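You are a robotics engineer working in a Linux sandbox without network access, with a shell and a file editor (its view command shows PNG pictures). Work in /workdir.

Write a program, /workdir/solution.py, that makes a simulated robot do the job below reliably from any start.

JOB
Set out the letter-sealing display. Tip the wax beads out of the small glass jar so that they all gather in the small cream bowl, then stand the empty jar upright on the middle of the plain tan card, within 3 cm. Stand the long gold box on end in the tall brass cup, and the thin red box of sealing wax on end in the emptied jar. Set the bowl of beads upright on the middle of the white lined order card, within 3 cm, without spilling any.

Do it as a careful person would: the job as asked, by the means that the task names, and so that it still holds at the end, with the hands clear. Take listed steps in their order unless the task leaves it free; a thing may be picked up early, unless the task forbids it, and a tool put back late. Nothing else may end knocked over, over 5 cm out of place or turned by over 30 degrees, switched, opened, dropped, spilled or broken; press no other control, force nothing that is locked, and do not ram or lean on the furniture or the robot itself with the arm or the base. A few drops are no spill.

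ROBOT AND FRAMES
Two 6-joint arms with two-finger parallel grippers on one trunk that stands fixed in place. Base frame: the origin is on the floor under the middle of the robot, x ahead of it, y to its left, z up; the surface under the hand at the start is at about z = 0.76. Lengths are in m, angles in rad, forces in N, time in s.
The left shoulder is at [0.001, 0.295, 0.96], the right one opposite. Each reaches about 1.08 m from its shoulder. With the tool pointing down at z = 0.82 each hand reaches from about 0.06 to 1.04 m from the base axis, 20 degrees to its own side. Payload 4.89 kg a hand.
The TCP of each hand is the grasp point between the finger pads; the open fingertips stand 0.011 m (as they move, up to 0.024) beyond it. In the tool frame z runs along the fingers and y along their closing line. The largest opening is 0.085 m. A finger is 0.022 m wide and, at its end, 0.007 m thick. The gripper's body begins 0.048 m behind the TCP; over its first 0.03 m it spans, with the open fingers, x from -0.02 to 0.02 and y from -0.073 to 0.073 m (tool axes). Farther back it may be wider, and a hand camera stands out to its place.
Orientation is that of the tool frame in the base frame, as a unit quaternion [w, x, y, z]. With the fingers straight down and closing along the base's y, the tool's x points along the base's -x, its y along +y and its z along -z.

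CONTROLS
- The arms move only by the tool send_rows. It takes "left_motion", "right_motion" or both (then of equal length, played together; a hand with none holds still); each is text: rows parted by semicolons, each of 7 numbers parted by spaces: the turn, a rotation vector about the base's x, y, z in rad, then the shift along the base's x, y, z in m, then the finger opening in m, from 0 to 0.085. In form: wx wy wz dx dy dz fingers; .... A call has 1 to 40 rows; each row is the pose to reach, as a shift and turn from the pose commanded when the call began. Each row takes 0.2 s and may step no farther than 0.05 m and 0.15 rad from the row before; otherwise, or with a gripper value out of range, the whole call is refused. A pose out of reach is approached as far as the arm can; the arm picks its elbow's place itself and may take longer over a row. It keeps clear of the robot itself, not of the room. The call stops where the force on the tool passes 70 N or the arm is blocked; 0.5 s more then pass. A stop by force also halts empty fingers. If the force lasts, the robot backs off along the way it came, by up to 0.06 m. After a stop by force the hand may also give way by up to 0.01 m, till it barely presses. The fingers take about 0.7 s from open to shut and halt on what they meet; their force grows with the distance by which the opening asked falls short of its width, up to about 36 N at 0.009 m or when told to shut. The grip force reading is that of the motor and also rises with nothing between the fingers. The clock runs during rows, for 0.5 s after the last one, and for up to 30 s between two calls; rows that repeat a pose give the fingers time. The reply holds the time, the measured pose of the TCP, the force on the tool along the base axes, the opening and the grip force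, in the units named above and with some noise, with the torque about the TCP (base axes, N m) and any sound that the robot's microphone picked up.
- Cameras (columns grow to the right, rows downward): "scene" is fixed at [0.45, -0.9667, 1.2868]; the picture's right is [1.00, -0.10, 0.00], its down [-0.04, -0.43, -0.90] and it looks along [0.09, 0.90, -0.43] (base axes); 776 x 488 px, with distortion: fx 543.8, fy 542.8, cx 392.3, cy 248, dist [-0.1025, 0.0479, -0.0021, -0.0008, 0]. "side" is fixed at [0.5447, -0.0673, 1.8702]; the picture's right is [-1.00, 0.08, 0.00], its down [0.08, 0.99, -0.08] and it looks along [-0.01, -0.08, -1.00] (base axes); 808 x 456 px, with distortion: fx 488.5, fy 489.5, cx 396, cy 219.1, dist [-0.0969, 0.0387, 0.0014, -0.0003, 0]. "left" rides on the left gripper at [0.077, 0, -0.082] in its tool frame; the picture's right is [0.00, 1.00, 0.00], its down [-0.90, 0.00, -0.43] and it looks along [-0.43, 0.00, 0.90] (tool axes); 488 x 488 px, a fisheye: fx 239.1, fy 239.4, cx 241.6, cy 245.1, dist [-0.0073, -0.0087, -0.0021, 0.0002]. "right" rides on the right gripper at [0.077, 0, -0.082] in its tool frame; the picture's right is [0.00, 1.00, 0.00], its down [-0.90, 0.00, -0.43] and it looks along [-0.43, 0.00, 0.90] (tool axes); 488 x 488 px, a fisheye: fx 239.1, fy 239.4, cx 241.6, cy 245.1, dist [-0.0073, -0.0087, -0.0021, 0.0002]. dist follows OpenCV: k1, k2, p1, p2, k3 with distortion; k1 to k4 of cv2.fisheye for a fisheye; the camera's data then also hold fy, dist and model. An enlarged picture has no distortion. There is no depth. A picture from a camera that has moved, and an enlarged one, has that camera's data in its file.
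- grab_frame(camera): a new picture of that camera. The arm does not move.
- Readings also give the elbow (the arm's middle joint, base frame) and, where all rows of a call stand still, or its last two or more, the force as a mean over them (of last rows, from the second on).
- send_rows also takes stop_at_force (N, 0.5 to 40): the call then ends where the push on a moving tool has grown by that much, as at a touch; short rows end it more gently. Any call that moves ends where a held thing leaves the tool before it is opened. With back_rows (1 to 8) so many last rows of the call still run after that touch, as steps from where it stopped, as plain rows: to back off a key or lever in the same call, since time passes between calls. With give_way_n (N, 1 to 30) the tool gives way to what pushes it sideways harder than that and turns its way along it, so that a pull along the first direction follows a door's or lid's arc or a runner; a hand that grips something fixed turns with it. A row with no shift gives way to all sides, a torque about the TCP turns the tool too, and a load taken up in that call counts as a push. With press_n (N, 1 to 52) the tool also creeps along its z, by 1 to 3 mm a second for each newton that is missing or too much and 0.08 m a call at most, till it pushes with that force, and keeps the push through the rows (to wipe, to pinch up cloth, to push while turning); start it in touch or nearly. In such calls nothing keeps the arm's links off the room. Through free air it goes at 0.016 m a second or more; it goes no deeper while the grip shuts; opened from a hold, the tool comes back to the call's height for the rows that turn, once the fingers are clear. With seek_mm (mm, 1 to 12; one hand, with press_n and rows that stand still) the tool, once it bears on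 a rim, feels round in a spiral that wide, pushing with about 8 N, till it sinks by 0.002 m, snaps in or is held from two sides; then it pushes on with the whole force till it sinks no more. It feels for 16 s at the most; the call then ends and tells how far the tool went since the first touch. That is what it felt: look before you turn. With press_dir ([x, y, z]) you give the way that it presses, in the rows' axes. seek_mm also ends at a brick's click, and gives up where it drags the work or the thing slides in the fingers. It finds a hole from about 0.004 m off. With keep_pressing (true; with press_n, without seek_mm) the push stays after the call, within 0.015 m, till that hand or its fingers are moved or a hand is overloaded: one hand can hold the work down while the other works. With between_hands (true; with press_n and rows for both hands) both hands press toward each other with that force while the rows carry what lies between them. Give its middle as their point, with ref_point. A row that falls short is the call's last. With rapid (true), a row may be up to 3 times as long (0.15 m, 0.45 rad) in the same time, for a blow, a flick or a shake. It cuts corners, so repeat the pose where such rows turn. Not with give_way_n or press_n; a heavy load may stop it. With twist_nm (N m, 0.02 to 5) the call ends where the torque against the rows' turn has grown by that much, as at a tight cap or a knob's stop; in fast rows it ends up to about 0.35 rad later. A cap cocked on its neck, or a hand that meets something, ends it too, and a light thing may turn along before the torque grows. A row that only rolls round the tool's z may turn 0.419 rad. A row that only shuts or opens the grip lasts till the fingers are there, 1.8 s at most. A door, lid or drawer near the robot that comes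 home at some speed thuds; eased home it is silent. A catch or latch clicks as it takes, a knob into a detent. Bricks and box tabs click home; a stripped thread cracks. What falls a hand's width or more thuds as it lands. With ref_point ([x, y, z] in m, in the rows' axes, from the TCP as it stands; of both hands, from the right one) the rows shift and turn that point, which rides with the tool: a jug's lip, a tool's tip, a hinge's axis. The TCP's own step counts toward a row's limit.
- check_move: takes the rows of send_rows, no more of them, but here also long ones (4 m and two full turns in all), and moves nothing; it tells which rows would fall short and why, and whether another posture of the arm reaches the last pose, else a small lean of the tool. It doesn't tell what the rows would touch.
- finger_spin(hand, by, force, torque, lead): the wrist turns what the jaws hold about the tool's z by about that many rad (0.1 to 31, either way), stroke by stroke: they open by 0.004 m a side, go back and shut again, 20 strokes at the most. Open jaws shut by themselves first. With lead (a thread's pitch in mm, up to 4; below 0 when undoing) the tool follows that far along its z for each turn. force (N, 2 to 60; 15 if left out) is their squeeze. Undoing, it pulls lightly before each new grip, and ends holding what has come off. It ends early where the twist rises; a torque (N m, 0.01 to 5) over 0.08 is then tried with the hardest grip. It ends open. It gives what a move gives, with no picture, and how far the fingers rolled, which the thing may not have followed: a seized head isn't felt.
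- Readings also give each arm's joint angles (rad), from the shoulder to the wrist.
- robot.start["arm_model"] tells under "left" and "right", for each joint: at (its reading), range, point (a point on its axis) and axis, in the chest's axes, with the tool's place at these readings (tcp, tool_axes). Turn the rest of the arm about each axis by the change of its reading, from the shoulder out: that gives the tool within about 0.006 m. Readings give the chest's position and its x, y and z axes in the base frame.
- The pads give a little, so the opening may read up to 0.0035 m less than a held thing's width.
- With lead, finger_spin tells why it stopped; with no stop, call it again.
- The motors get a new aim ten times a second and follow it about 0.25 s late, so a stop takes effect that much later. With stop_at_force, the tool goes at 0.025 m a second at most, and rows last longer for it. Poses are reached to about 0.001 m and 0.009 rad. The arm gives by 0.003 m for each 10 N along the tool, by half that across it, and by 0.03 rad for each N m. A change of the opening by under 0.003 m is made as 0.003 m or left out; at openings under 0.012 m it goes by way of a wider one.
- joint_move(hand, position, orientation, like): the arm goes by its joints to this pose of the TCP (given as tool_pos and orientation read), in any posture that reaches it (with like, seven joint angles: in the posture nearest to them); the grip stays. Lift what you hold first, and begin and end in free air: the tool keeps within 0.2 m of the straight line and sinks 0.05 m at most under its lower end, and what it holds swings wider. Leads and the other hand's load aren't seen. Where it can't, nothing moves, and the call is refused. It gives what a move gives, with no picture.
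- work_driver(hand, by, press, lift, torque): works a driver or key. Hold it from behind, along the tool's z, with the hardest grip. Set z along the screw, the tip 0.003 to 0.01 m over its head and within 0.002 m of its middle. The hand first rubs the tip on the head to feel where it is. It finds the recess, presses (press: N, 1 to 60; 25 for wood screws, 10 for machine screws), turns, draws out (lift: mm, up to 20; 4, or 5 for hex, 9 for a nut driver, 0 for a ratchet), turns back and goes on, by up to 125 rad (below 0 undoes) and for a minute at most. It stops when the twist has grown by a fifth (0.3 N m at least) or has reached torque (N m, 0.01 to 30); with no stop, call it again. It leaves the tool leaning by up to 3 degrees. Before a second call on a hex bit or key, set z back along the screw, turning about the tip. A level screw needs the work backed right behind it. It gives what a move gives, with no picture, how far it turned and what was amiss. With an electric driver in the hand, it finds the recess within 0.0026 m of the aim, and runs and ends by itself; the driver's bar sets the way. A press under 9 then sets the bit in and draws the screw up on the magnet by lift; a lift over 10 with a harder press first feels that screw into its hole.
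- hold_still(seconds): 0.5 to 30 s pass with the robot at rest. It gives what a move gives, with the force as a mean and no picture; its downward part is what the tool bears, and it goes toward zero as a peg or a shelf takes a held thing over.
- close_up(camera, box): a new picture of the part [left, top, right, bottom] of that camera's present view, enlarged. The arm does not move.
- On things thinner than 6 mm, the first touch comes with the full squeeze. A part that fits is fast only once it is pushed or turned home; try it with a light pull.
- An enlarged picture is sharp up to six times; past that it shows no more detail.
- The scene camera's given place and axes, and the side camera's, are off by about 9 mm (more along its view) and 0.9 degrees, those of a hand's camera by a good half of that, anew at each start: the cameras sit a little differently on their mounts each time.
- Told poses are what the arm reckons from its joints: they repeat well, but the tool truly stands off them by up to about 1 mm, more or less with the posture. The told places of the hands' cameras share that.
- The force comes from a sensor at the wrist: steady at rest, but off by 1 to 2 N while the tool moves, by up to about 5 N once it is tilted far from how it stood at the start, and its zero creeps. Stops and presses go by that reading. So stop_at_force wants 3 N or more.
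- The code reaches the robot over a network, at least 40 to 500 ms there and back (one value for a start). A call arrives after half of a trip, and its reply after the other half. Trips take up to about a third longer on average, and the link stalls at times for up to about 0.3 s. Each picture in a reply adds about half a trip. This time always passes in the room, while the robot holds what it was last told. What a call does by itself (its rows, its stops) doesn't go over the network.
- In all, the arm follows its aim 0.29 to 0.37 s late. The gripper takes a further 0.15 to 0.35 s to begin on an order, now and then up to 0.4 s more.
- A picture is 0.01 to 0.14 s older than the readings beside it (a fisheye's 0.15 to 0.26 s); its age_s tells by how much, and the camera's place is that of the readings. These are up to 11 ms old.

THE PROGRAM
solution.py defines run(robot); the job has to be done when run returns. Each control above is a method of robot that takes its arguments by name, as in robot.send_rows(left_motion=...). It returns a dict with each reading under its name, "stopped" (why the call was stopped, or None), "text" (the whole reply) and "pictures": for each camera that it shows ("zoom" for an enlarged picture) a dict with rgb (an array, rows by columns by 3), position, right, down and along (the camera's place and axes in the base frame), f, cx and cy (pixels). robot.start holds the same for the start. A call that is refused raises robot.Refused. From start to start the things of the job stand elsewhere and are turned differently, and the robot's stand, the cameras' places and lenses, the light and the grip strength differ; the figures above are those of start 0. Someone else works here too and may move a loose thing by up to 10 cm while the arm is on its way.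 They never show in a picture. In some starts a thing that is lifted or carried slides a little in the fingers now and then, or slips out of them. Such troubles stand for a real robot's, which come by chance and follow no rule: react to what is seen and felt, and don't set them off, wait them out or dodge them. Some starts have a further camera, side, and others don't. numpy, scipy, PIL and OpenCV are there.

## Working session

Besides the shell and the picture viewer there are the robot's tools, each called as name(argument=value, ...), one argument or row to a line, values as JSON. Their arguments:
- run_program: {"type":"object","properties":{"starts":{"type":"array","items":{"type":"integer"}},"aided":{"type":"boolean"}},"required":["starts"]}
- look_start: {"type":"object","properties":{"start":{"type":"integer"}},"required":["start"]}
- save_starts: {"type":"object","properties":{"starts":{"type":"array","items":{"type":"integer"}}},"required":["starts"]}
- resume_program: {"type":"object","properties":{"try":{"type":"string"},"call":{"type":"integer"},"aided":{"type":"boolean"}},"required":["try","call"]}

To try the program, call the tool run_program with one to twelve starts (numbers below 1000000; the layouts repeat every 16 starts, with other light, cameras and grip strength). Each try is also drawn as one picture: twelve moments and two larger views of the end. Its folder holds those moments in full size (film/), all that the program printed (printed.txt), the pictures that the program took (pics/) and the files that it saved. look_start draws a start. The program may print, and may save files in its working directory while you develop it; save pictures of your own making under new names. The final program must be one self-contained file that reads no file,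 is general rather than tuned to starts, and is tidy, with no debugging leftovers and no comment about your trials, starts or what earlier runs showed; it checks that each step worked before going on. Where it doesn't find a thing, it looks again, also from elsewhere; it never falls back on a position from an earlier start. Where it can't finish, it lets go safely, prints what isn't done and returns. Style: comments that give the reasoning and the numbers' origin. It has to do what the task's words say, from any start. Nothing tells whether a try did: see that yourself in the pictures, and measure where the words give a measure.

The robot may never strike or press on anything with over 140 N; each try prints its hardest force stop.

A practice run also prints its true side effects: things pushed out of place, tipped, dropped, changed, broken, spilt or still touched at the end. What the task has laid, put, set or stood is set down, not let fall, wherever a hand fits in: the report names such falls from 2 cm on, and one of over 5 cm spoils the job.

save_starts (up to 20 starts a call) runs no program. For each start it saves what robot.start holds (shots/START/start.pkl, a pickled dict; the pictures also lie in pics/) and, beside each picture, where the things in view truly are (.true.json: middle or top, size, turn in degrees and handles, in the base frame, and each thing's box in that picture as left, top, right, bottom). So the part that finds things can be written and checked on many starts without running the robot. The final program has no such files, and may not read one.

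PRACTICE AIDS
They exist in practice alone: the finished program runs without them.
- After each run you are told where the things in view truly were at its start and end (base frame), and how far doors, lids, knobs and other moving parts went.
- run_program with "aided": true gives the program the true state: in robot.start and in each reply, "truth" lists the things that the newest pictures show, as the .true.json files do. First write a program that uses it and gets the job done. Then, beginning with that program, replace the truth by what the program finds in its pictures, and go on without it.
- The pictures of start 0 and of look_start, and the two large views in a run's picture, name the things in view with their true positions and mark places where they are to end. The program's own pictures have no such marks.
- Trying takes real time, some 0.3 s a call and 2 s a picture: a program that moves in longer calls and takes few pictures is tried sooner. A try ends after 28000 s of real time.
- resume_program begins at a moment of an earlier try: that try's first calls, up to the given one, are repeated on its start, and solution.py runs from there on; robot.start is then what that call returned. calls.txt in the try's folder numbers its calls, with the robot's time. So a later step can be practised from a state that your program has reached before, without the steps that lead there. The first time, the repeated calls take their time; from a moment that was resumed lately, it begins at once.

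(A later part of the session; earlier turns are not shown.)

```bash
cd /workdir && cat dev/p1_arm.py dev/p4_plan.py
```

```text
# ---------------------------------------------------------------- one arm

class Arm:
    """Kinematics, motion and camera of one arm. The left arm is the mirror image of the right one."""

    def __init__(self, robot, side):
        self.robot, self.side = robot, side
        self.mirror = np.array([1.0, 1.0 if side == "right" else -1.0, 1.0])
        model = robot.start["arm_model"][side]
        point, axis = np.array(model["point"]), np.array(model["axis"])
        across = lambda v: norm(v - (v @ axis[1]) * axis[1])
        self.base = (point[0] + robot.start["chest position"]) * self.mirror
        self.upper, self.fore = across(point[3] - point[1]), across(point[4] - point[3])
        self.offset = abs((point[5] - point[0]) @ axis[1])
        self.wrist = abs((point[6] - point[5]) @ axis[5])
        self.hand = abs((model["tcp"] - point[5]) @ axis[6])
        self.limits = np.delete(np.array(model["range"]), 2, 0)
        self.reply = robot.start
        self.p, self.R = self.measured()
        self.opening = min(OPEN, self.width)
        eye, axes = camera_pose(robot.start["pictures"][side])
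        self.camera, self.mount = (self.R.T @ (eye - self.p), self.R.T @ axes), np.zeros(6)
        self.pixels = min(robot.start["pictures"][side]["rgb"].shape[:2])
        self.grip = self.load = None  # how the fingers hold what, the latter as a Thing in the tool frame
        self.trail = []  # the poses passed since the last one in free air

    def read(self, name):
        return np.array(self.reply[f"{self.side}_{name}"])

    @property
    def width(self):
        return float(self.read("width"))

    @property
    def pose(self):
        return self.p, self.R

    def holding(self):
        """Empty fingers go on to the opening asked: 10 mm under the load's width, or shut."""
        return self.load is not None and self.width > max(self.grip.width - 0.005, 0.002)

    def measured(self):
        return self.read("tool_pos"), Rotation.from_quat(np.roll(self.read("orientation"), -1)).as_matrix()

    def solve(self, p, R):
        """Joint angles (elbow up, wrist as at the start) and the links as balls; None out of reach."""
        x, z = R[:, 0] * self.mirror, R[:, 2] * self.mirror
        w = p * self.mirror - self.hand * z - self.base
        out = np.hypot(w[0], w[1])
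        if out < self.offset + 0.02:
            return None
        pan = np.arctan2(w[1], w[0]) - np.arcsin(self.offset / out)
        u, n = level(pan), level(pan + np.pi / 2)
        e = cross(z, n)
        e /= norm(e) + 1e-12
        v = w - self.wrist * e
        bend = ((v @ u) ** 2 + v[2] ** 2 - self.upper ** 2 - self.fore ** 2) / (2 * self.upper * self.fore)
        if abs(bend) > 1:
            return None
        elbow = np.arccos(bend)
        lift = np.arctan2(v @ u, v[2]) - np.arctan2(self.fore * np.sin(elbow), self.upper + self.fore * bend)
        q = np.array([pan, lift, elbow, lift + elbow - np.arctan2(-e[2], e @ u),
                      np.arccos(min(max(z @ n, -1), 1)), np.arctan2(x @ cross(e, z), -x @ e)])
        joints = np.array([UP, self.offset * n, self.upper * (np.sin(lift) * u + np.cos(lift) * UP), v, w])
        return q, np.column_stack([(LINKS[:, :5] @ joints + self.base) * self.mirror, LINKS[:, 5]])

    def axes_at(self, q):
        """The tool's axes at these joint angles."""
        u, n = level(q[0]), level(q[0] + np.pi / 2)
        pitch = q[1] + q[2] - q[3]
        e = np.cos(pitch) * u - np.sin(pitch) * UP
        z = np.sin(q[4]) * cross(n, e) + np.cos(q[4]) * n
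        x = (np.sin(q[5]) * cross(e, z) - np.cos(q[5]) * e) * self.mirror
        z = z * self.mirror
        return np.column_stack([x, cross(z, x), z])

    def slack(self, q):
        """Least angle left before a joint's limit, a stretched elbow or a flat wrist, over rows of angles."""
        return min(np.min(q - self.limits[:, 0]), np.min(self.limits[:, 1] - q), np.min(q[:, 2]) - 0.2,
                   np.pi / 2 - np.max(abs(q[:, 4] - np.pi / 2)) - 0.25)

    def play(self, poses, **options):
        """Send poses as rows; returns why the robot stopped, or None."""
        for first in range(0, len(poses), 40):
            part = poses[first:first + 40]
            rows = [[*turn_of(R @ self.R.T), *(p - self.p), self.opening] for p, R in part]
            text = ";".join(" ".join(f"{v:.5f}" for v in row) for row in rows)
            try:
                self.reply = self.robot.send_rows(**{self.side + "_motion": text}, **options)
            except self.robot.Refused as refusal:
                return str(refusal)
            p, R = self.measured()
            off = [norm(p - q) / 0.006 + norm(turn_of(R @ S.T)) / 0.04 for q, S in part]
            self.trail.append(self.pose)
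            if self.reply["stopped"] or off[-1] > 1.5:
                self.trail += part[:int(np.argmin(off))]
                self.p, self.R = p, R
                return self.reply["stopped"] or "it fell short"
            self.trail += part[:-1]
            self.p, self.R = part[-1]
        return None

    def follow(self, path, speed=0.2, spin=0.6, **options):
        """Follow a fine list of poses at up to `speed` m/s and `spin` rad/s, easing in and out."""
        path = [self.pose] + list(path)
        legs = [max(norm(b[0] - a[0]) / speed, norm(turn_of(b[1] @ a[1].T)) / spin, 1e-6)
                for a, b in zip(path, path[1:])]
        clock = np.concatenate([[0], np.cumsum(legs)])
        count = int(np.ceil(clock[-1] / 0.2)) + (2 if clock[-1] > 0.3 else 0)
        index = np.arange(count)
        pace = np.minimum(np.minimum(index + 1, count - index), 3).astype(float)
        poses = []
        for t in np.cumsum(pace) / pace.sum() * clock[-1]:
            k = min(np.searchsorted(clock, t) - 1, len(legs) - 1)
            (p0, R0), (p1, R1), s = path[k], path[k + 1], (t - clock[k]) / legs[k]
            poses.append((p0 + s * (p1 - p0), turn(s * turn_of(R1 @ R0.T)) @ R0))
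        return self.play(poses, **options)

    def go(self, path, **options):
        """Follow a path on which nothing should be met."""
        stopped = self.follow(path, **options)
        if stopped:
            raise Trouble(f"the {self.side} arm stopped: {stopped}")

    def back_out(self):
        """Return to free air the way the hand came."""
        way_back, self.trail = self.trail[::-1], []
        if way_back:
            self.follow(way_back, speed=0.05, spin=0.3)
        self.trail = []

    def fingers(self, opening):
        self.opening = float(np.clip(opening, 0, OPEN))
        self.play([self.pose] * 2)
        return self.width

    def look(self):
        """A picture at rest: the arm lags by 0.4 s and a fisheye picture by up to 0.3 s more."""
        self.reply = self.robot.hold_still(seconds=0.5)
        picture = self.robot.grab_frame(camera=self.side)["pictures"][self.side]
        return View(picture, self.camera, self.mount, min(self.width, OPEN))

    def close_up(self, pixels):
        """An enlarged picture of the part of the last view that holds these pixels."""
        box = np.concatenate([pixels.min(0) - 4, pixels.max(0) + 4]).clip(0, self.pixels)
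        picture = self.robot.close_up(camera=self.side, box=[int(edge) for edge in box])["pictures"]["zoom"]
        return View(picture, self.camera, self.mount, min(self.width, OPEN))


# The links as balls. A row weighs five vectors (up, the shoulder's side offset, the elbow, and the two
# wrist joints) and ends with a radius: the stand and upper arm (7 rows), the forearm (4), the wrist (3).
LINKS = np.array([(-0.1, 0, 0, 0, 0, 0.075), (0, 0, 0, 0, 0, 0.075)]
                 + [(0, 1, s, 0, 0, 0.068) for s in np.linspace(0, 1, 5)]
                 + [(0, -s, 1 - s, s, 0, 0.05) for s in (0, 0.25, 0.5, 0.75)]
                 + [(0, -1, 0, 1, 0, 0.062), (0, 0, 0, 1, 0, 0.062), (0, 0, 0, 0, 1, 0.062)])


# ---------------------------------------------------------------- keeping clear

def gaps(balls, others):
    """For each ball, the gap to the nearest of the others."""
    apart = norm(balls[..., :, None, :3] - others[..., None, :, :3], axis=-1)
    return (apart - others[..., None, :, 3]).min(-1) - balls[..., 3]


def parked(arm):
    """Where an arm waits while the other one works: high up, out at its own side."""
    return np.array([0.36, -0.52, 1.15]) * arm.mirror, leaning(0, 0, False)


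class Space:
    """What one arm has to keep clear of: the table and what is on it, the wall and the robot itself."""

    def __init__(self, arm, other, relief, things, wall):
        self.arm, self.relief, self.things, self.wall = arm, relief, things, wall
        self.other = np.vstack([other.solve(*parked(other))[1], placed(hand_balls(OPEN)[-9:], *parked(other))])

    def room(self, points):
        """How far points are from the things in the room."""
        x, z = points[..., 0], points[..., 2] - TABLE
        # The plate that carries the arms reaches to x = 0.17 and stands 0.04 m above the table.
        # Tall things along the wall rise out of the relief; until there is one, stay above its reach.
        found = [outside(x - 0.17, z - 0.04), outside(self.wall - x, 0.24 - z),
                 self.relief.gap(points) if self.relief else z - 0.18]
        return np.min(found + [thing.gap(points) for thing in self.things], axis=0)

    def risk(self, poses, balls, smooth=False):
        """Near 0 for poses with room to spare, about 1 where it gets tight, infinite where it can't be done."""
        solved = []
        for pose in poses:
            solved.append(self.arm.solve(*pose))
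            if solved[-1] is None:
                return np.inf
        q, links = (np.array(part) for part in zip(*solved))
        slack = self.arm.slack(q)
        # A jump of a joint means that it would have to pass through its limit.
        if slack < 0 or np.max(abs(np.diff(q, axis=0)), initial=0) > (0.7 if smooth else 2.5):
            return np.inf
        moving = np.concatenate([[placed(balls, *pose) for pose in poses], links[:, 7:]], axis=1)
        radius = moving[0, :, 3]
        gap = np.minimum(self.room(moving[..., :3]), moving[..., 2] - TABLE + 0.002) - radius
        large = radius > 0.01
        hand = large & (np.arange(len(radius)) < len(balls))
        gap[:, large] = np.minimum(gap[:, large], gaps(moving[:, large], self.other) - 0.02)
        own = min(gaps(moving[:, hand], links[:, :11]).min(), gaps(links[:, -3:], links[:, :6]).min())
        #DBG
        self.last = (slack, gap.min(0), own)
        #END
        # The relief is good to two cells: by that much a finger may seem to overlap it and still fit.
        if gap.min() < -0.005 or gap[:, large].min() < -0.001 or own < 0.008:
            return np.inf
        # Large parts are known less well and want more room: clear plastic hardly shows in the relief.
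        return (np.exp(-gap[:, ~large].min() / 0.004) * 2 + np.exp(-gap[:, large].min() / 0.008) * 3
                + np.exp(-gap[:, large].min() / 0.03) + np.exp(-own / 0.015) + 2 * np.exp(-slack / 0.1))

    def detour(self, pose, other):
        """A small cost for how far the joints have to turn between two poses."""
        ends = [self.arm.solve(*end) for end in (pose, other or pose)]
        return 0.1 * norm(ends[0][0] - ends[1][0]) if all(ends) else 0.0

    def route(self, goal):
        """The least roundabout of several arcs to a pose that has room all along.

        An upright load is only turned about the plumb line. Otherwise the wrist turns joint by joint,
        which keeps it inside its limits.
        """
        (p0, R0), (p1, R1), arm = self.arm.pose, goal, self.arm
        load = arm.load.balls(0.025, 0.002) if arm.load else np.zeros((0, 4))
        balls = np.vstack([hand_balls(arm.opening), load])
        upright = bool(arm.load and arm.load.kind.round)
        if arm.solve(p0, R0) is None or arm.solve(p1, R1) is None:
            raise Trouble(f"the {arm.side} arm doesn't reach that far")
        q0, q1 = arm.solve(p0, R0)[0], arm.solve(p1, R1)[0]
        shares = np.linspace(0, 1, int(8 + norm(p1 - p0) / 0.025 + abs(q1 - q0).max() / 0.25))[1:]
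        if upright:
            change = R1 @ R0.T
            yaw = np.arctan2(change[1, 0], change[0, 0])
            rest = turn_of(turn(-yaw * UP) @ change)
            turns = [[turn(s * angle * UP) @ turn(s * rest) @ R0 for s in shares]
                     for angle in (yaw, yaw - np.copysign(2 * np.pi, yaw))]
        else:
            turns = [[arm.axes_at(q0 + s * (q1 - q0)) for s in shares]]
        aside = level(np.arctan2(*(p1 - p0)[1::-1]) + np.pi / 2)
        # A vessel is carried low, so it rather goes round a thing than over it, be that early or late on its way.
        bulges = [(side, peak) for side in (-0.05, 0.05, -0.1, 0.1, -0.16, 0.16, -0.23, 0.23)
                  for peak in ((0.5, 0.25, 0.75) if upright else (0.5,))]
        arcs = sorted(((10 if upright else 1) * lift + abs(side) + 0.5 * k, lift, side, peak, k)
                      for lift in (0, 0.02, 0.04, 0.07, 0.11, 0.16) for k in range(len(turns))
                      for side, peak in [(0, 0.5)] + bulges)
        ends = self.risk([goal], balls) + min(self.risk([arm.pose], balls), 3)
        best, least = None, np.inf
        for detour, lift, side, peak, k in arcs:
            if detour + ends / 2 > least:
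                break
            out = side * np.sin(np.interp(shares, (0, peak, 1), (0, np.pi / 2, np.pi)))
            up = lift * np.interp(shares, (0, 0.25, 0.75, 1), (0, 1, 1, 0))
            places = p0 + np.column_stack([shares, out, up]) @ [p1 - p0, aside, UP]
            path = list(zip(places, turns[k]))
            cost = detour + max(self.risk(path, balls, smooth=True), ends / 2)
            if arm.load and cost < least:
                # A load may sag in the fingers, so it had better have nothing close under it either.
                under = np.array([placed(load, p - (0.012 if upright else 0.025) * UP, R)[:, :3] for p, R in path])
                steps = norm(np.diff(places, axis=0, prepend=[p0]), axis=1)
                cost += 3 * steps @ np.exp(-self.room(under).min(1).clip(0) / 0.01)
            if cost < least:
                best, least = path, cost
        if best is None:
            raise Trouble(f"the {arm.side} arm has no free way")
        return best


# ---------------------------------------------------------------- ways to hold, pour and set down

HEADINGS = rad(np.arange(0, 360, 12))
FLOOR = 0.004  # thickness of the jar's and the cup's bottom


class Grip:
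    """A way to hold a kind of thing, given by the tool's pose in the thing's own frame."""

    def __init__(self, kind, spot, axes, width, opening, way_in, cost=0.0):
        self.load = Thing(kind, np.zeros(3)).in_hand(np.array(spot), axes)
        self.width, self.opening, self.cost = width, opening, cost
        self.release = opening if kind.round else width + 0.005
        self.way_in = np.array(way_in) @ axes  # stops on the way, in the tool frame

    def poses(self, thing):
        p, R = thing.tool_pose(self.load)
        return [(p + R @ stop, R) for stop in self.way_in]

    def way_out(self, p, R):
        """The way from a load that was let go: back as the hand came, but straight up off a box in a vessel."""
        if self.load.kind.round:
            return [(p + R @ stop, R) for stop in self.way_in[::-1]]
        return [(p + rise * UP, R) for rise in (0, 0.05, 0.11)]


def grips(kind):
    if kind is JAR:
        # From the side, so that the jar can be tipped right over in front of the hand. The TCP stays
        # 5 mm short of the axis and 33 mm under the rim, which leaves the palm 8 mm of room.
        return [Grip(kind, (-0.005, 0, -0.033), leaning(0, rad(lean), True), 0.064, OPEN,
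                     [(-0.05, 0, 0.09), (-0.025, 0, 0.05), (0, 0, 0)], cost) for lean, cost in ((60, 0), (52, 0.3))]
    if kind is BOWL:
        # The bowl is wider than the jaws: pinch its wall. That leans out by 13 degrees and is straight
        # for 28 mm under the rim; the tips take 25 mm of it, which is still well above the beads.
        slope = turn(rad(13) * level(np.pi / 2))
        return [Grip(kind, (0.053, 0, -0.001), slope @ leaning(side, 0, False), 0.005, 0.022,
                     [(0.0125, 0, 0.1), (0.0085, 0, 0.0375), (0, 0, 0)]) for side in (np.pi / 2, -np.pi / 2)]
    # A box is taken near one end, so that the fingers stay above the vessel's rim. The fingers lean
    # toward the other end; a quarter turn later they point forward and down, which reaches farthest.
    return box_grips(kind, (0.002, 0.006, 0.012, 0.022), (22, 29, 36, 43))


def box_grips(kind, insets, leans, spares=(0.0045, 0.008, 0.014), bites=(0.018, 0.023, 0.028)):
    """Grips across a box, by how far from its end they are, the fingers' lean in degrees, the spare
    opening on the way in, and how far the pads' lowest corners reach down the box's sides."""
    length, width = kind.size
    found = []
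    for inset, lean, spare, bite in product(insets, rad(leans), spares, {min(b, kind.height - 0.002) for b in bites}):
        over = tip_reach(width) * np.cos(lean) + 0.011 * abs(np.sin(lean)) - bite
        cost = 2 * np.exp(-spare / 2 / 0.004) + 60 * (0.028 - bite) + 1.5 * np.exp(-inset / 0.008)
        found.append(Grip(kind, (inset - length / 2, 0, over), leaning(0, lean, True), width, width + spare,
                          [(0, 0, 0.1), (0, 0, 0.045), (0, 0, 0)], cost))
    return found


def spins(thing):
    """The same thing, turned in all the ways that make no difference to it."""
    if thing.kind.round:
        return [Thing(thing.kind, thing.top, turn(heading * UP)) for heading in HEADINGS]
    return [thing.moved(0, angle * UP) for angle in (0, np.pi)]


# The pouring lip's way: tilt in degrees, distance short of the bowl's middle, height over its rim.
# The jar's flank passes 5 mm over the near rim, so the beads fall as little as they can.
POUR = np.array([(0, 0.075, 0.06), (25, 0.042, 0.05), (45, 0.024, 0.04), (60, 0.016, 0.029), (75, 0.014, 0.0165),
                 (90, 0.012, 0.006), (105, 0.012, 0.005), (125, 0.012, 0.006)])


def pouring(load, bowl, heading, tilts):
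    """Tool poses that tip the jar over the bowl, away from the hand."""
    poses = []
    for tilt in tilts:
        short, over = (np.interp(tilt, POUR[:, 0], POUR[:, k]) for k in (1, 2))
        axes = turn(heading * UP) @ turn(rad(tilt) * level(np.pi / 2))
        lip = bowl.top - short * level(heading) + over * UP
        poses.append(Thing(JAR, lip - 0.032 * axes[:, 0], axes).tool_pose(load))
    return poses


def standing(load, target, heading):
    """The tool pose at which its load stands on a card, or on end in a vessel."""
    kind = load.kind
    if kind.round:
        return Thing(kind, target.top + kind.height * UP, turn(heading * UP)).tool_pose(load)
    axes = turn(heading * UP) @ turn(np.pi / 2 * level(np.pi / 2))
    # The cup has room to stand the box 6 mm toward its far side, which lets the fingers in deeper.
    middle = target.top + (FLOOR - target.kind.height + kind.size[0] / 2) * UP
    aside = kind.height / 2 - (0.006 if target.kind is CUP else 0)
    return Thing(kind, middle + aside * axes[:, 2], axes).tool_pose(load)


def sinking(load, target, heading, opening):
    """The lowest pose at which the opened hand stays 3 mm off a vessel's wall, and how far the load then hangs."""
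    p, R = standing(load, target, heading)
    if load.kind.round:
        return p, R, 0.0
    hand = placed(hand_balls(opening), p, R)
    # The wall lies between 5 mm inside and 1 mm outside the bright line of the rim.
    beside = np.maximum(abs(target.beside(hand[:, :3]) + 0.002) - 0.003, 0)
    over = np.sqrt(np.maximum((hand[:, 3] + 0.003) ** 2 - beside ** 2, 0))
    hang = max(0.0, np.max(np.where(over > 0, target.top[2] + over - hand[:, 2], 0)))
    return p + hang * UP, R, hang
```

```bash
cd /workdir && sed -n 1,330p dev/p5_job.py
```

```text
# ---------------------------------------------------------------- the job

KINDS = {"jar": [JAR], "bowl": [BOWL], "cup": [CUP], "tan card": [TAN_CARD], "order card": [ORDER_CARD],
         "gold box": GOLD_BOX, "red box": RED_BOX}
# What goes where, in the order asked; the jar is emptied on its way.
STEPS = {"jar": "tan card", "gold box": "cup", "red box": "jar", "bowl": "order card"}

# Where the right hand's camera looks over the table from (the left one's is mirrored): its place, the
# hand's heading and lean in degrees, and whether the camera is on top. The turns between the views
# are what shows how the camera sits.
SURVEY = [((0.36, -0.25, 1.14), 0, 0, False), ((0.42, -0.04, 1.12), 20, 0, False),
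          ((0.60, -0.20, 1.12), 0, 8, False), ((0.60, -0.06, 1.12), -70, 20, True),
          ((0.84, -0.08, 1.10), -10, 32, True), ((0.86, -0.22, 1.10), 45, 32, True),
          ((0.76, -0.14, 1.12), 70, 25, True), ((0.68, -0.34, 1.12), 90, 25, True),
          ((0.50, -0.36, 1.12), 110, 25, True)]


def cheapest(options):
    return min(options, key=lambda option: option[0])


class Job:
    def __init__(self, robot):
        self.arms = [Arm(robot, side) for side in ("right", "left")]
        self.relief = None
        self.things = {}  # by name, where each thing stands or last stood
        self.lost = set()  # those that have to be looked for before going on
        self.boxed = set()  # the boxes that stand in their vessels
        self.held = None  # the name of what is in a hand
        self.panel = None  # how wide the face of a held box shows
        self.stops = 0  # how often the hand was stopped since it took that
        self.missed = []  # the places and openings of grasps that have failed since the last good one
        self.mishaps = Counter()
        self.poured = False

    def contents(self, vessel):
        return [box for box in self.boxed if STEPS[box] == vessel]

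    def place(self, name, thing):
        for box in self.contents(name):
            self.things[box] = self.things[box].moved(thing.top - self.things[name].top)
        self.things[name] = thing

    # ---- moving about

    def other(self, arm):
        return self.arms[arm is self.arms[0]]

    def space(self, arm, *without):
        without = (*without, self.held, *self.contents(self.held))
        things = [thing for name, thing in self.things.items() if name not in without and thing.kind.solid]
        wall = max([0.97] + [thing.top[0] for thing in self.things.values()]) + 0.035
        return Space(arm, self.other(arm), self.relief, things, wall)

    def park(self, arm):
        if norm(arm.p - parked(arm)[0]) > 0.01:
            arm.go(self.space(arm).route(parked(arm)))
            arm.trail = []

    def travel(self, arm, goal):
        """Take an empty hand through free air; the other arm makes way first."""
        self.park(self.other(arm))
        arm.go(self.space(arm).route(goal))
        arm.trail = []

    # ---- looking

    def survey(self):
        """Look the table over with both hands, to find the things and what stands in the way."""
        views = []
        for arm in self.arms:
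            own = []
            for place, heading, lean, camera_up in SURVEY:
                R = leaning(rad(heading) * arm.mirror[1], rad(lean), camera_up)
                self.travel(arm, (np.array(place) * arm.mirror - R @ arm.camera[0], R))
                own.append(arm.look())
            arm.mount = calibrate(own)
            views += own
        self.take_in(views)

    def take_in(self, views):
        for name, kinds in KINDS.items():
            score, self.things[name] = find(kinds, views)
            if score < CERTAIN:
                self.lost.add(name)
            #DBG
            note("found", name, self.things[name], score=score)
            #END
        self.relief = Relief(views, [thing for name, thing in self.things.items() if name not in self.lost])

    def watch(self, place, earlier=()):
        """Look down on a place with the hand that gets there best, from elsewhere than in earlier views."""
        options = []
        for arm in self.arms:
            space, balls = self.space(arm), hand_balls(OPEN)
            for heading, lean, back, rise in product(HEADINGS[::2], rad([0, 15, 30]), (0, 0.07, 0.14), (0, 0.05, 0.1)):
                R = leaning(heading, lean, True)
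                eye = np.array([*place[:2], TABLE + 0.26 + rise]) - back * level(heading)
                pose = eye - R @ arm.camera[0], R
                cost = 5 * back + 3 * rise + norm(pose[0] - arm.p) + space.detour(pose, arm.pose)
                cost += sum(2 * np.exp(-norm(eye - view.eye) / 0.05) for view in earlier)
                options.append((cost + space.risk([pose], balls), arm, pose))
        _, arm, pose = cheapest(options)
        self.travel(arm, pose)
        return arm.look()

    def uncover(self, view, name):
        """Where its vessel hides a card, no outline is to be expected."""
        for vessel, card in STEPS.items():
            if card == name and vessel not in (*ENDS, *self.lost, self.held):
                view.hide(self.things[vessel].balls())

    def seek(self, name):
        """Look for a thing over the place where it was last, then round that place, then all over the table."""
        last, views, before = self.things[name].top, [], None
        around = [last, last] + [last + 0.12 * level(heading) for heading in rad([180, 270, 90, 0])]
        for place in around + list(product((0.35, 0.6, 0.85), (-0.3, 0, 0.3))):
            views.append(self.watch(place, views))
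            self.uncover(views[-1], name)
            score, thing = find(KINDS[name], views, last if len(views) <= len(around) else None, 0.2)
            #DBG
            note("seek", name, thing, views[-1], score=score)
            #END
            # A fair match will do once a further view bears it out, unless something else is known to stand there.
            fair = score > SURE and before is not None and track(before, views[-1]) and thing.apart(before) < 0.005
            if score > CERTAIN or (fair and (thing.kind.round or self.relief.gap(thing.top) > 0)):
                self.place(name, thing)
                self.relief.leave_out([thing])
                self.lost.remove(name)
                return
            before = thing
        raise Trouble(f"the {name} isn't to be seen")

    def spot(self, view, name):
        """Look for a thing where it was, else near there; returns how far it has moved, None if it isn't seen."""
        last = self.things[name]
        self.uncover(view, name)
        thing, score = track(last, view), 1.0
        if thing is None:
            score, thing = find(KINDS[name], [view], last.top)
        #DBG
        note("spot", name, thing, view, last, score=score)
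        #END
        moved = thing.apart(last) if thing.kind is last.kind else np.inf
        # Even a poor match is no chance when the best of a whole search lies just where the thing was.
        if score < (0.3 if moved < 0.004 else SURE if last.kind.round else CERTAIN):
            return None
        if moved > 0.01:
            self.relief.leave_out([thing])
        # Heights are good to 2 mm, and a slanting line of sight turns that into an error of place.
        sight = view.eye - thing.top
        slant = norm(sight[:2]) / sight[2]
        if slant < 0.65 or moved > 0.003 + 0.002 * slant:
            self.place(name, thing)
        return moved

    def box_in_hand(self, arm, view):
        """A held box as a close-up shows it. When it slips, it swings down about the pads' lowest corners."""
        taken, last = (load.carried(view.tool_at, view.tool_axes) for load in (arm.grip.load, arm.load))
        pads, (length, width) = view.tool_at + view.tool_axes @ [-0.008, 0, 0.017], taken.kind.size
        corners = np.array(list(product((-0.15 * length, length / 2 + 0.025), (-0.8 * width, 0.8 * width), [0])))
        guesses = [taken.swung(pads, swing * taken.axes[:, 1]) for swing in rad([0, 25, 50] if self.panel else [0])]
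        # A guess had better be 10 degrees short of the swing than beyond it, where the view grazes its face.
        for box in sorted(guesses, key=lambda guess: -guess.axes[:, 0] @ last.axes @ [1, 0, 0.18]):
            near = arm.close_up(view.pixel(box.world(corners)))
            found = stripe(box, near, self.panel or width - 2 * taken.kind.border)
            #DBG
            note("zoom", None, from_stripe(box, near, *found, self.panel or found[1].mean()) if found else box, near, box, score=stripe.last[2] if found else -1, panel=self.panel)
            #END
            if found:
                # At the first look the box still lies on the table, so the face shows at its true size.
                self.panel = self.panel or found[1].mean()
                seen = from_stripe(box, near, *found, self.panel)
                if seen.axes[:, 0] @ box.axes[:, 0] > np.cos(rad(30)):
                    # Its weight only draws it outward; if it seems to have slid in, a crease was taken for its end.
                    inward = (box.top - pads) @ box.axes[:, 0] - (seen.top - pads) @ seen.axes[:, 0]
                    return seen.moved(inward * seen.axes[:, 0]) if inward > 0.007 else seen
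        return last

    def check_load(self, arm):
        """Measure how the load lies in the fingers now; returns the view, with the load masked out."""
        view = arm.look()
        if not arm.holding():
            raise Trouble(f"the {self.held} slipped out of the fingers")
        tool = view.tool_at, view.tool_axes
        load = arm.load.carried(*tool)
        if load.kind.round:
            load = settled(load, view, empty=self.held == "jar" and self.poured and not self.contents("jar"))
        else:
            load = self.box_in_hand(arm, view)
        #DBG
        note("held", None, load, view, arm.load.carried(*tool))
        #END
        arm.load = load.in_hand(*tool)
        view.hide(load.balls())
        return view

    # ---- choosing

    def best_pour(self, space, load, near=None):
        """(cost, heading) of the best way to pour; the shorter the full jar's way there, the better."""
        balls = np.vstack([hand_balls(0.064), load.balls(0.03, 0.002)])
        ways = [(heading, pouring(load, self.things["bowl"], heading, POUR[:, 0])) for heading in HEADINGS]
        return cheapest((space.risk(poses, balls) + space.detour(poses[0], near)
                         + 4 * norm(poses[0][0] - self.things["jar"].top), heading) for heading, poses in ways)

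    def best_stand(self, space, grip, load, target, near=None):
        """(cost, heading) of the best way to stand a load on or in its target, and to get away again."""
        balls = hand_balls(grip.opening)
        options = []
        for heading in HEADINGS:
            p, R = standing(load, target, heading)
            hang = options[0][2] if options else sinking(load, target, heading, grip.release)[2]
            poses = grip.way_out(p + hang * UP, R)
            options.append((space.risk(poses, balls) + space.detour(poses[0], near) + 40 * hang + (hang / 0.016) ** 4, heading, hang))
        return cheapest(options)[:2]

    def doubt(self, grip, thing):
        """A cost for coming in at about the same place and with about the same opening as a grasp that failed."""
        return sum(1.5 * np.exp(-norm(grip.poses(thing)[0][0] - p) / 0.02 - abs(grip.opening - opening) / 0.003)
                   for p, opening in self.missed)

    def best_grasp(self, name, choice, later):
        """(cost, arm, grip, the thing turned to suit) of the best way to take a thing, from a choice of grips.

        later(arm, grip) gives the cost of what is to follow, and the pose at which that begins.
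        """
        thing, options = self.things[name], []
        for arm in self.arms:
            space = self.space(arm, name)
            for grip in choice:
                balls = hand_balls(grip.opening)
                ways = [(grip.cost + space.risk(grip.poses(spun), balls) + self.doubt(grip, spun), spun)
                        for spun in spins(thing)]
                options.append((cheapest(ways)[0], arm, grip, space, ways))
        best = (np.inf, None, None, None)
        for least, arm, grip, space, ways in sorted(options, key=lambda option: option[0]):
            if least < best[0]:
                rest, pose = later(arm, grip)
                best = cheapest([best] + [(cost + rest + space.detour(grip.poses(spun)[-1], pose), arm, grip, spun)
                                          for cost, spun in ways])
        return best

    def any_grasp(self, name):
        """The best way to take a box that will barely leave the table, for which nearly any grip will do."""
        choice = box_grips(self.things[name].kind, (0.003, 0.008, 0.02, 0.035, 0.05), (-12, 0, 15, 30))
        return self.best_grasp(name, choice, lambda arm, grip: (0.0, None))

    def to_stand(self, name, target):
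        def later(arm, grip):
            cost, heading = self.best_stand(self.space(arm, name, target), grip, grip.load, self.things[target])
            return cost, standing(grip.load, self.things[target], heading)
        return later

    def to_pour(self, arm, grip):
        cost, heading = self.best_pour(self.space(arm, "jar", "bowl"), grip.load)
        cost += self.to_stand("jar", "tan card")(arm, grip)[0]
        return cost, pouring(grip.load, self.things["bowl"], heading, [0])[0]

    def best_shift(self, arm, neighbour):
        """The best short, straight way for a held box to where it and its neighbour have room for a finger."""
        box, space, spaces = self.things[self.held], self.space(arm), [self.space(each) for each in self.arms]
        body, usual = box.balls(0.01, 0)[:, :3], box_grips(box.kind, [0.008], [29], [0.007], [0.023])[0]
        options = [(np.inf, np.zeros(3))]
        for heading, far in product(HEADINGS, (0.007, 0.012, 0.018, 0.025, 0.035, 0.05)):
            shift = far * level(heading)
            apart = neighbour.gap(body + shift).min()
            if apart > 0.021 and min(space.room(body + s * shift).min() for s in (0.5, 1)) > -0.002:
                now = space.risk([(arm.p + shift, arm.R)], hand_balls(arm.grip.release))
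                later = min(each.risk(usual.poses(spun.moved(shift)), hand_balls(usual.opening))
                            for each, spun in product(spaces, spins(box)))
                tight = np.exp(-space.room(body + shift).min() / 0.004) + 2 * np.exp((0.021 - apart) / 0.005)
                options.append((now / 2 + later + tight + 5 * far, shift))
        return cheapest(options)[1]

    def best_rest(self, arm):
        """The best pose for setting the load down again, within 25 mm of where it was taken from.

        A box that has swung down in the fingers can't be laid flat; it is set on its far edge.
        """
        origin, space, balls = self.things[self.held], self.space(arm), hand_balls(arm.grip.release)
        body, options = origin.balls(0.01, 0)[:, :3], []
        edge = origin.world(np.array([origin.kind.size[0] / 2, 0, -origin.kind.height]))
        for heading, far in [(0, 0), *product(HEADINGS[::3], (0.007, 0.015, 0.025))]:
            shift = far * level(heading)
            tight = 3 * np.exp(-space.room(body + shift).min() / 0.004)
            for tilt in rad([0] if origin.kind.round else [0, 15, 30, 45, 60]):
                p, R = origin.swung(edge, tilt * origin.axes[:, 1]).moved(shift).tool_pose(arm.load)
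                risk = space.risk([(p, R), (p + 0.05 * UP, R)], balls)
                options.append((min(risk, 100) + tight + 20 * far + 8 * tilt, (p, R)))
        return cheapest(options)[1]

    # ---- handling

    def take(self, name, grasp):
        """Grasp a thing. It or a neighbour may be moved meanwhile, so look again at each stop on the way in."""
        cost, arm, grip, thing = grasp
        #DBG
        note("grasp", name, cost, arm, grip, thing)
        #END
        if cost == np.inf:
            self.lost.add(name)
            raise Trouble(f"there is no room to take the {name}")
        self.missed.append((grip.poses(thing)[0][0], grip.opening))
        self.travel(arm, grip.poses(thing)[0])
        arm.fingers(grip.opening)
        for stop, pace in ((1, dict(speed=0.06)), (2, dict(speed=0.02, stop_at_force=4))):
            view = arm.look()
            moved = self.spot(view, name)
            if moved is None or moved > 0.008:
                self.lost.add(name)
                raise Trouble(f"the {name} isn't where it was")
            for other, last in list(self.things.items()):
                near = other not in (name, *self.boxed) and last.kind.solid and norm(last.top - thing.top) < 0.25
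                if near and (self.spot(view, other) or 0) > 0.01:
                    raise Trouble(f"the {other} has been moved")
            thing = cheapest((norm(turn_of(spun.axes @ thing.axes.T)), spun) for spun in spins(self.things[name]))[1]
            arm.go([grip.poses(thing)[stop]], **pace)
        width = arm.fingers(0)
        #DBG
        note("width", width, arm.read("grip_force"))
        #END
        if abs(width - grip.width) > 0.0035:
            arm.fingers(grip.opening)
            self.lost.add(name)
            raise Trouble(f"the fingers closed to {1000 * width:.0f} mm on the {name}")
        arm.opening = max(0.0, width - 0.01)
        arm.grip, arm.load, arm.trail = grip, grip.load, []
```

```bash
cd /workdir && sed -n 330,602p dev/p5_job.py; cat dev/inj.py ib.sh dev/dbg.py
```

```text
        arm.grip, arm.load, arm.trail = grip, grip.load, []
        self.things[name], self.held, self.panel, self.stops, self.missed = thing, name, None, 0, []
        return arm

    def carry(self, arm, target, choose, hover):
        """Bring the load to its target in legs of some 12 cm, with a look at both after each.

        choose(space) gives the cost and heading of the best way to end; hover(heading) is where that begins.
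        Returns that heading, and whether the target was seen from there.
        """
        heading, path = None, []
        for _ in range(12):
            load = arm.load
            moved = self.spot(self.check_load(arm), target)
            # A slide of 13 mm leaves a vessel half of its bite; just off the table, a fresh grasp is soon had.
            # A box whose far end has come down by 55 mm hangs by a corner.
            just_lifted = arm.load.carried(*arm.pose).apart(self.things[self.held]) < 0.03
            if arm.load.apart(arm.grip.load) > (0.013 if just_lifted and load.kind.round else 0.055):
                self.lost.add(self.held)
                raise Trouble(f"the {self.held} has slid in the fingers")
            if heading is None or max(moved or 0, 2 * arm.load.apart(load)) > 0.01:
                (cost, heading), path = choose(self.space(arm, target)), []
                #DBG
                note("aim", target, cost, np.degrees(heading))
                #END
                if cost == np.inf:
                    raise Trouble(f"there is no room at the {target}")
            p, R = hover(heading)
            if norm(p - arm.p) < 0.008 and norm(turn_of(R @ arm.R.T)) < 0.1:
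                return heading, moved is not None
            path = path or self.space(arm).route((p, R))
            legs = np.ceil(sum(norm(b[0] - a[0]) for a, b in zip(path, path[1:])) / 0.12 + 0.01)
            count = int(np.ceil(len(path) / legs))
            arm.go(path[:count], speed=0.1, spin=0.45)
            arm.trail, path = [], path[count:]
        raise Trouble(f"the {self.held} didn't get to the {target}")

    def lower(self, arm, p, R, beyond):
        """Sink to a pose and up to `beyond` past it, till the load is felt to touch; returns the height left."""
        if not arm.follow([(p + 0.006 * UP, R)], speed=0.02, stop_at_force=4):
            arm.follow([(p - beyond * UP, R)], speed=0.005, stop_at_force=3)
        #DBG
        note("down", arm.p[2] - p[2], arm.read("wrist_force"), arm.read("wrist_torque"))
        note("low", None, arm.load.carried(*arm.pose), arm.look())
        #END
        if not arm.holding():
            raise Trouble(f"the {self.held} slipped out of the fingers")
        return arm.p[2] - p[2]

    def let_go(self, arm):
        grip, thing, shut = arm.grip, arm.load.carried(*arm.pose), arm.opening
        self.place(self.held, thing if self.held in self.boxed else thing.grounded())
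        self.held = arm.grip = arm.load = None
        # Fingers that fall short of their opening have jammed inside a rim, and would lift the vessel with them.
        for _ in range(3):
            if arm.fingers(grip.release) > grip.release - 0.0009:
                break
            #DBG
            note("JAM", arm.width)
            #END
            arm.fingers(shut)
            arm.follow([(arm.p + 0.004 * UP, arm.R)], speed=0.02)
        else:
            arm.fingers(grip.width + 0.002)
        #DBG
        note("released", arm.width, grip.release)
        #END
        arm.follow(grip.way_out(*arm.pose)[1:], speed=0.04)
        arm.trail = []

    def put_back(self, arm):
        """Set the load down about where it was taken from; with no way there, straight down."""
        name = self.held
        self.check_load(arm)
        p, R = self.best_rest(arm)
        try:
            arm.go(self.space(arm).route((p + (0.07 if name in ENDS else 0.022) * UP, R)), speed=0.1, spin=0.45)
        except Trouble:
            p, R = arm.p - (arm.load.carried(*arm.pose).balls(0.02, 0)[:, 2].min() - TABLE) * UP, arm.R
        self.lower(arm, p, R, 0.006)
        self.let_go(arm)
        self.lost.add(name)

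    def shift(self, name, grasp, neighbour):
        """Move a box a little aside."""
        arm = self.take(name, grasp)
        (p, R), shift = arm.pose, self.best_shift(arm, self.things[neighbour])
        #DBG
        note("shift", shift)
        #END
        arm.go([(p + 0.004 * UP, R)], speed=0.02)
        arm.follow([(p + shift + 0.004 * UP, R)], speed=0.02, stop_at_force=4)
        arm.follow([(arm.p - 0.008 * UP, R)], speed=0.005, stop_at_force=3)
        self.let_go(arm)
        if self.spot(arm.look(), name) is None:
            self.lost.add(name)
            raise Trouble(f"the {name} isn't where it was put")

    def fetch(self, name, target):
        """Take a thing and lift it; beside a box, first make room for an open finger (14 mm and 5 mm of play)."""
        def plan():
            later = self.to_stand(name, target) if self.poured else self.to_pour
            return self.best_grasp(name, grips(self.things[name].kind), later)

        if name in ENDS:
            other, = set(ENDS) - {name}
            if self.things[name].gap(self.things[other].balls(0.01, 0)[:, :3]).min() < 0.019:
                self.shift(other, self.any_grasp(other), name)
            # A grasp costs about 4 more where the fingers have no play at all; then the box is first drawn out.
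            if plan()[0] > self.any_grasp(name)[0] + 5.5:
                self.shift(name, self.any_grasp(name), other)
        arm = self.take(name, plan())
        self.check_load(arm)
        # A vessel only has to clear the table; a box has to come out from between its neighbours.
        p, R = arm.pose
        rises = [0.055 * UP, 0.09 * UP - 0.03 * R[:, 2]] if name in ENDS else [0.022 * UP]
        arm.go([(p + rise, R) for rise in rises], speed=0.05)
        arm.trail = []
        return arm

    def pour(self, arm):
        way = lambda heading, first, last: pouring(arm.load, self.things["bowl"], heading, np.linspace(first, last, 13))
        heading, _ = self.carry(arm, "bowl", lambda space: self.best_pour(space, arm.load, arm.pose),
                                lambda heading: way(heading, 0, 0)[0])
        # At 45 degrees nothing runs out yet, and the camera looks straight down on the bowl.
        arm.go(way(heading, 0, 45), speed=0.06, spin=0.3)
        moved = self.spot(self.check_load(arm), "bowl")
        if moved is None or moved > 0.01:
            raise Trouble("the bowl isn't under the jar")
        arm.go(way(heading, 45, 125), speed=0.03, spin=0.1)
        arm.play([arm.pose] * 5)
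        arm.go(way(heading, 125, 0), speed=0.08, spin=0.45)
        arm.trail = []
        self.poured = True

    def put(self, arm, name, target):
        """Stand the load on or in its target, let go and draw back."""
        grip, is_box = arm.grip, name in ENDS

        def choose(space):
            return self.best_stand(space, grip, arm.load, self.things[target], arm.pose)

        def hover(heading):
            p, R = standing(arm.load, self.things[target], heading)
            return p + (self.things[target].kind.height + 0.015 if is_box else 0.022) * UP, R

        # The red box has only 4 mm of play in the jar's mouth. If it meets the rim, try that much to either side.
        for aside in (0, -0.004, 0.004):
            heading, seen = self.carry(arm, target, choose, hover)
            # The load may hide a card, which is checked afterwards; but no box goes down on a guess.
            if is_box and not seen:
                raise Trouble(f"the {target} isn't under the {name}")
            p, R, hang = sinking(arm.load, self.things[target].moved(aside * level(heading)), heading, grip.release)
            #DBG
            note("hang", hang, aside)
            #END
            arm.go([(np.append(p[:2], arm.p[2]), R)], speed=0.03, spin=0.2)
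            # Fingers that meet the rim a little early leave the box only a short way to settle.
            if self.lower(arm, p, R, 0.0 if hang > 0.002 else 0.004 if is_box else 0.012) + hang < 0.02:
                self.boxed |= {name} & set(ENDS)
                return self.let_go(arm)
            arm.back_out()
        self.lost.add(target)
        raise Trouble(f"the {name} didn't go down far enough")

    def missing(self, view, vessel, other):
        """Which of the two a view doesn't show in place: a vessel, or else the box in it or the card under it."""
        if self.spot(view, vessel) is None:
            return vessel
        if other in ENDS:
            score, _ = find([ENDS[other]], [view], self.things[vessel].top, 0.03)
            #DBG
            note("end", other, None, view, score=score)
            #END
            return other if score < 0.4 else None
        #DBG
        note("beads", vessel, beads(self.things[vessel], view))
        #END
        if vessel == "jar" and not self.contents(vessel) and beads(self.things[vessel], view) > 0.008:
            self.poured = False
        return other if self.spot(view, other) is None else None

    def verify(self, name, target):
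        """See from above that a step has come out right; what one view doesn't show, two more may."""
        vessel, other = (target, name) if name in ENDS else (name, target)
        views = []
        for _ in range(3):
            views.append(self.watch(self.things[vessel].top, views))
            missing = self.missing(views[-1], vessel, other)
            if missing is None:
                return
        self.boxed.discard(missing)
        self.lost.add(missing)

    # ---- the whole

    def undone(self):
        """The steps that are still to do; a vessel counts as placed within 2 of the 3 cm allowed."""
        def done(name, target):
            if name in ENDS:
                return name in self.boxed
            return (self.poured and name != self.held and not self.lost & {name, target}
                    and norm(self.things[name].top[:2] - self.things[target].top[:2]) < 0.02)
        return [(name, target) for name, target in STEPS.items() if not done(name, target)]

    def advance(self):
        """Do what comes next, from whatever state things are in; returns whether the job is seen to be done."""
        arm = next((arm for arm in self.arms if arm.load), None)
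        if self.relief is None:
            self.survey()
        elif arm and (self.lost or self.held != self.undone()[0][0]):
            self.put_back(arm)
        elif self.lost:
            self.seek(min(self.lost))
        elif self.undone():
            name, target = self.undone()[0]
            arm = arm or self.fetch(name, target)
            if not self.poured:
                self.pour(arm)
            self.put(arm, name, target)
            self.verify(name, target)
        else:
            # Someone may have moved a thing since it was set out.
            for name in ("gold box", "red box", "jar"):
                self.verify(name, STEPS[name])
            return not self.undone() and not self.lost
        return False

    def recover(self):
        """After a mishap, get the hands back into free air and note what has to be looked for."""
        for arm in self.arms:
            if arm.load:
                #DBG
                note("mishap", self.held, arm.load.carried(*arm.pose), arm.look())
                note("width", arm.width, arm.read("grip_force"), arm.p)
                #END
                name = self.held
                arm.fingers(arm.opening)
                self.stops += 1
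                if not arm.holding():
                    self.let_go(arm)
                    self.lost.add(name)
                elif self.stops > 1:
                    self.lost.add(STEPS[name] if self.poured else "bowl")
            arm.back_out()

    def attempt(self, action, *arguments):
        try:
            return action(*arguments)
        except Trouble as trouble:
            print("Mishap:", trouble)
            self.mishaps[str(trouble)] += 1
            #DBG
            note("TROUBLE", trouble)
            #END
            self.recover()
            return False


def run(robot):
    job = Job(robot)
    # A job without mishaps takes 6 rounds; each mishap takes 2 to 4 more. One that keeps coming back ends it.
    for _ in range(40):
        done = job.attempt(job.advance)
        if done or max(job.mishaps.values(), default=0) >= 4:
            break
    for arm in job.arms:
        if arm.load:
            job.attempt(job.put_back, arm)
        job.attempt(job.park, arm)
    if not done:
        left = ([] if job.poured else ["beads to bowl"]) + [f"{name} to {target}" for name, target in job.undone()]
        print("Not done:", ", ".join(left + [f"finding the {name}" for name in sorted(job.lost)]) or "the last check")


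# DEV ONLY: made-up faults, to exercise the recoveries
import os, re, zlib
def inject(robot):
    m = re.search(r'start(\d+)', os.getcwd())
    seed = int(m.group(1)) if m else zlib.crc32(robot.start['pictures']['left']['rgb'].tobytes())
    rng = np.random.default_rng(seed)
    slip = SLIPS[seed % len(SLIPS)]
    moves = list(rng.choice(MOVES, 2, replace=False)) if MOVES else []
    say('INJECT', os.getcwd()[-20:], slip, moves)
    S = dict(slip=slip, count=0, job=None)
    def mislead(job, name):
        if name not in moves: return
        moves.remove(name); thing = job.things[name]; space = job.space(job.arms[0], name)
        for _ in range(300):
            new = thing.moved(rng.uniform(0.03, 0.1) * level(rng.uniform(0, 6.3)), rng.uniform(-0.5, 0.5) * UP * (not thing.kind.round))
            pts = new.balls(0.01, 0)[:, :3] + (0 if thing.kind.solid else 0.01 * UP)
            if space.room(pts).min() > 0.015 and new.top[0] > 0.26:
                say('INJECT move', name, new.top - thing.top); job.place(name, new); return
    fetch, carry, play, take = Job.fetch, Job.carry, Arm.play, Job.take
    def fetch2(job, name, target):
        S['job'] = job; mislead(job, name); return fetch(job, name, target)
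    def carry2(job, arm, target, *a):
        mislead(job, target); return carry(job, arm, target, *a)
    def play2(arm, poses, **options):
        job = S['job']
        if S['slip'] and arm.load and not options and norm(poses[-1][0] - arm.p) > 0.015 and len(poses) < 40:
            what = job.held + (' empty' if job.held == 'jar' and job.poured else '')
            if what == S['slip'][0]:
                S['count'] += 1
                if S['count'] == S['slip'][1]:
                    k = max(2, int(len(poses) * rng.uniform(0.3, 1.0))); S['slip'] = None
                    play(arm, poses[:k]); shut = arm.opening
                    arm.opening = min(OPEN, arm.grip.width + 0.008); play(arm, [arm.pose] * 3); arm.opening = shut
                    say('INJECT slip', what, arm.p)
                    return 'the held thing left the tool (made up)'
        return play(arm, poses, **options)
    Job.fetch, Job.carry, Arm.play = fetch2, carry2, play2
_run2 = run
def run(robot):
    inject(robot); _run2(robot)
python build.py && cat dev/inj.py >> solution.py && echo "$1" >> solution.py


# DEV ONLY
import pickle, time
np.set_printoptions(precision=4, suppress=True, linewidth=170)
TRUE = {'jar':'wax bead jar','bowl':'small bowl','cup':'brass cup','tan card':'kraft card','order card':'order card','gold box':'gold sticker box','red box':'sealing wax box'}
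KNAME = {'glass jar':'jar','cream bowl':'bowl','brass cup':'cup'}
LOG, TRUTH, STATE = [], {}, {'n': 0, 't': 0}
def middle(t):
    return t.top - t.axes[:, 2] * (t.kind.height - 0.004 if t.kind is CUP else t.kind.height / 2)
def off(t):
    T = TRUTH.get(TRUE[KNAME.get(t.kind.name, t.kind.name)])
    if not T: return ''
    return ' err[%.1f %.1f %.1f] tilt %s' % (*(1000 * (middle(t) - T.get('centre', T.get('top')))), T.get('tilt'))
def ser(t):
    if t is None: return None
    return (t.kind.name, t.kind.size, t.kind.height, t.top, t.axes, 0)
def say(*a):
    open('log.txt', 'a').write('#%d t%.0f ' % (STATE['n'], STATE['t']) + ' '.join(str(x) for x in a) + '\n')
def note(what, *a, score=None, **kw):
    if what in ('found', 'spot', 'held', 'low', 'seek', 'mishap', 'zoom', 'end'):
        name, t = a[:2]
        extra = '' if score is None else ' s%.2f' % score
        if what == 'held':
            extra += '/%.0f d%.1f turn %.1f' % (np.degrees(np.arccos(t.axes[2, 2].clip(-1, 1))), 1000 * norm(middle(t) - middle(a[3])), np.degrees(norm(turn_of(t.axes @ a[3].axes.T))))
        if what == 'zoom': say('zoom', extra, 'panel %.2f' % (1000 * (kw['panel'] or 0)))
        else: say(what, name or t.kind.name, ('NONE' if t is None else '%s' % middle(t) + off(t)) + extra)
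        if len(a) > 2:
            v = a[2]
            LOG.append(dict(what=what, name=name, n=STATE['n'], thing=ser(t), prior=ser(a[3]) if len(a) > 3 else None, truth=dict(TRUTH), score=score, **kw,
                            view={k: (x.astype(np.uint8) if k in ('rgb', 'free') else x) for k, x in v.__dict__.items()}))
    elif what == 'grasp':
        name, cost, arm, grip, thing = a
        if arm is None: return say('grasp', name, 'INF')
        p, R = grip.poses(thing)[-1]
        say('grasp', name, 'cost %.2f' % cost, arm.side, 'head %.0f lean %.0f open %.3f' % (np.degrees(np.arctan2(thing.axes[1, 0], thing.axes[0, 0])), np.degrees(np.arccos(-R[2, 2])), grip.opening), p)
    else:
        say(what, *[('%.4f' % x if isinstance(x, float) else x) for x in a])
class Spy:
    def __init__(self, robot): self.r = robot; self.start = robot.start; self.Refused = robot.Refused
    def __getattr__(self, k):
        def call(**kw):
            out = getattr(self.r, k)(**kw)
            STATE['n'] += 1; STATE['t'] = out.get('time', STATE['t'])
            for t in out.get('truth', []): TRUTH[t['name']] = t
            if out.get('stopped'): say('STOP', k, out['stopped'][:75])
            for line in out.get('text', '').splitlines():
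                if 'sound' in line.lower() or 'heard' in line.lower(): say('SOUND', line)
            return out
        return call
_run = run
def run(robot):
    try: _run(Spy(robot))
    finally:
        say('end'); pickle.dump(LOG, open('log.pkl', 'wb'))
```

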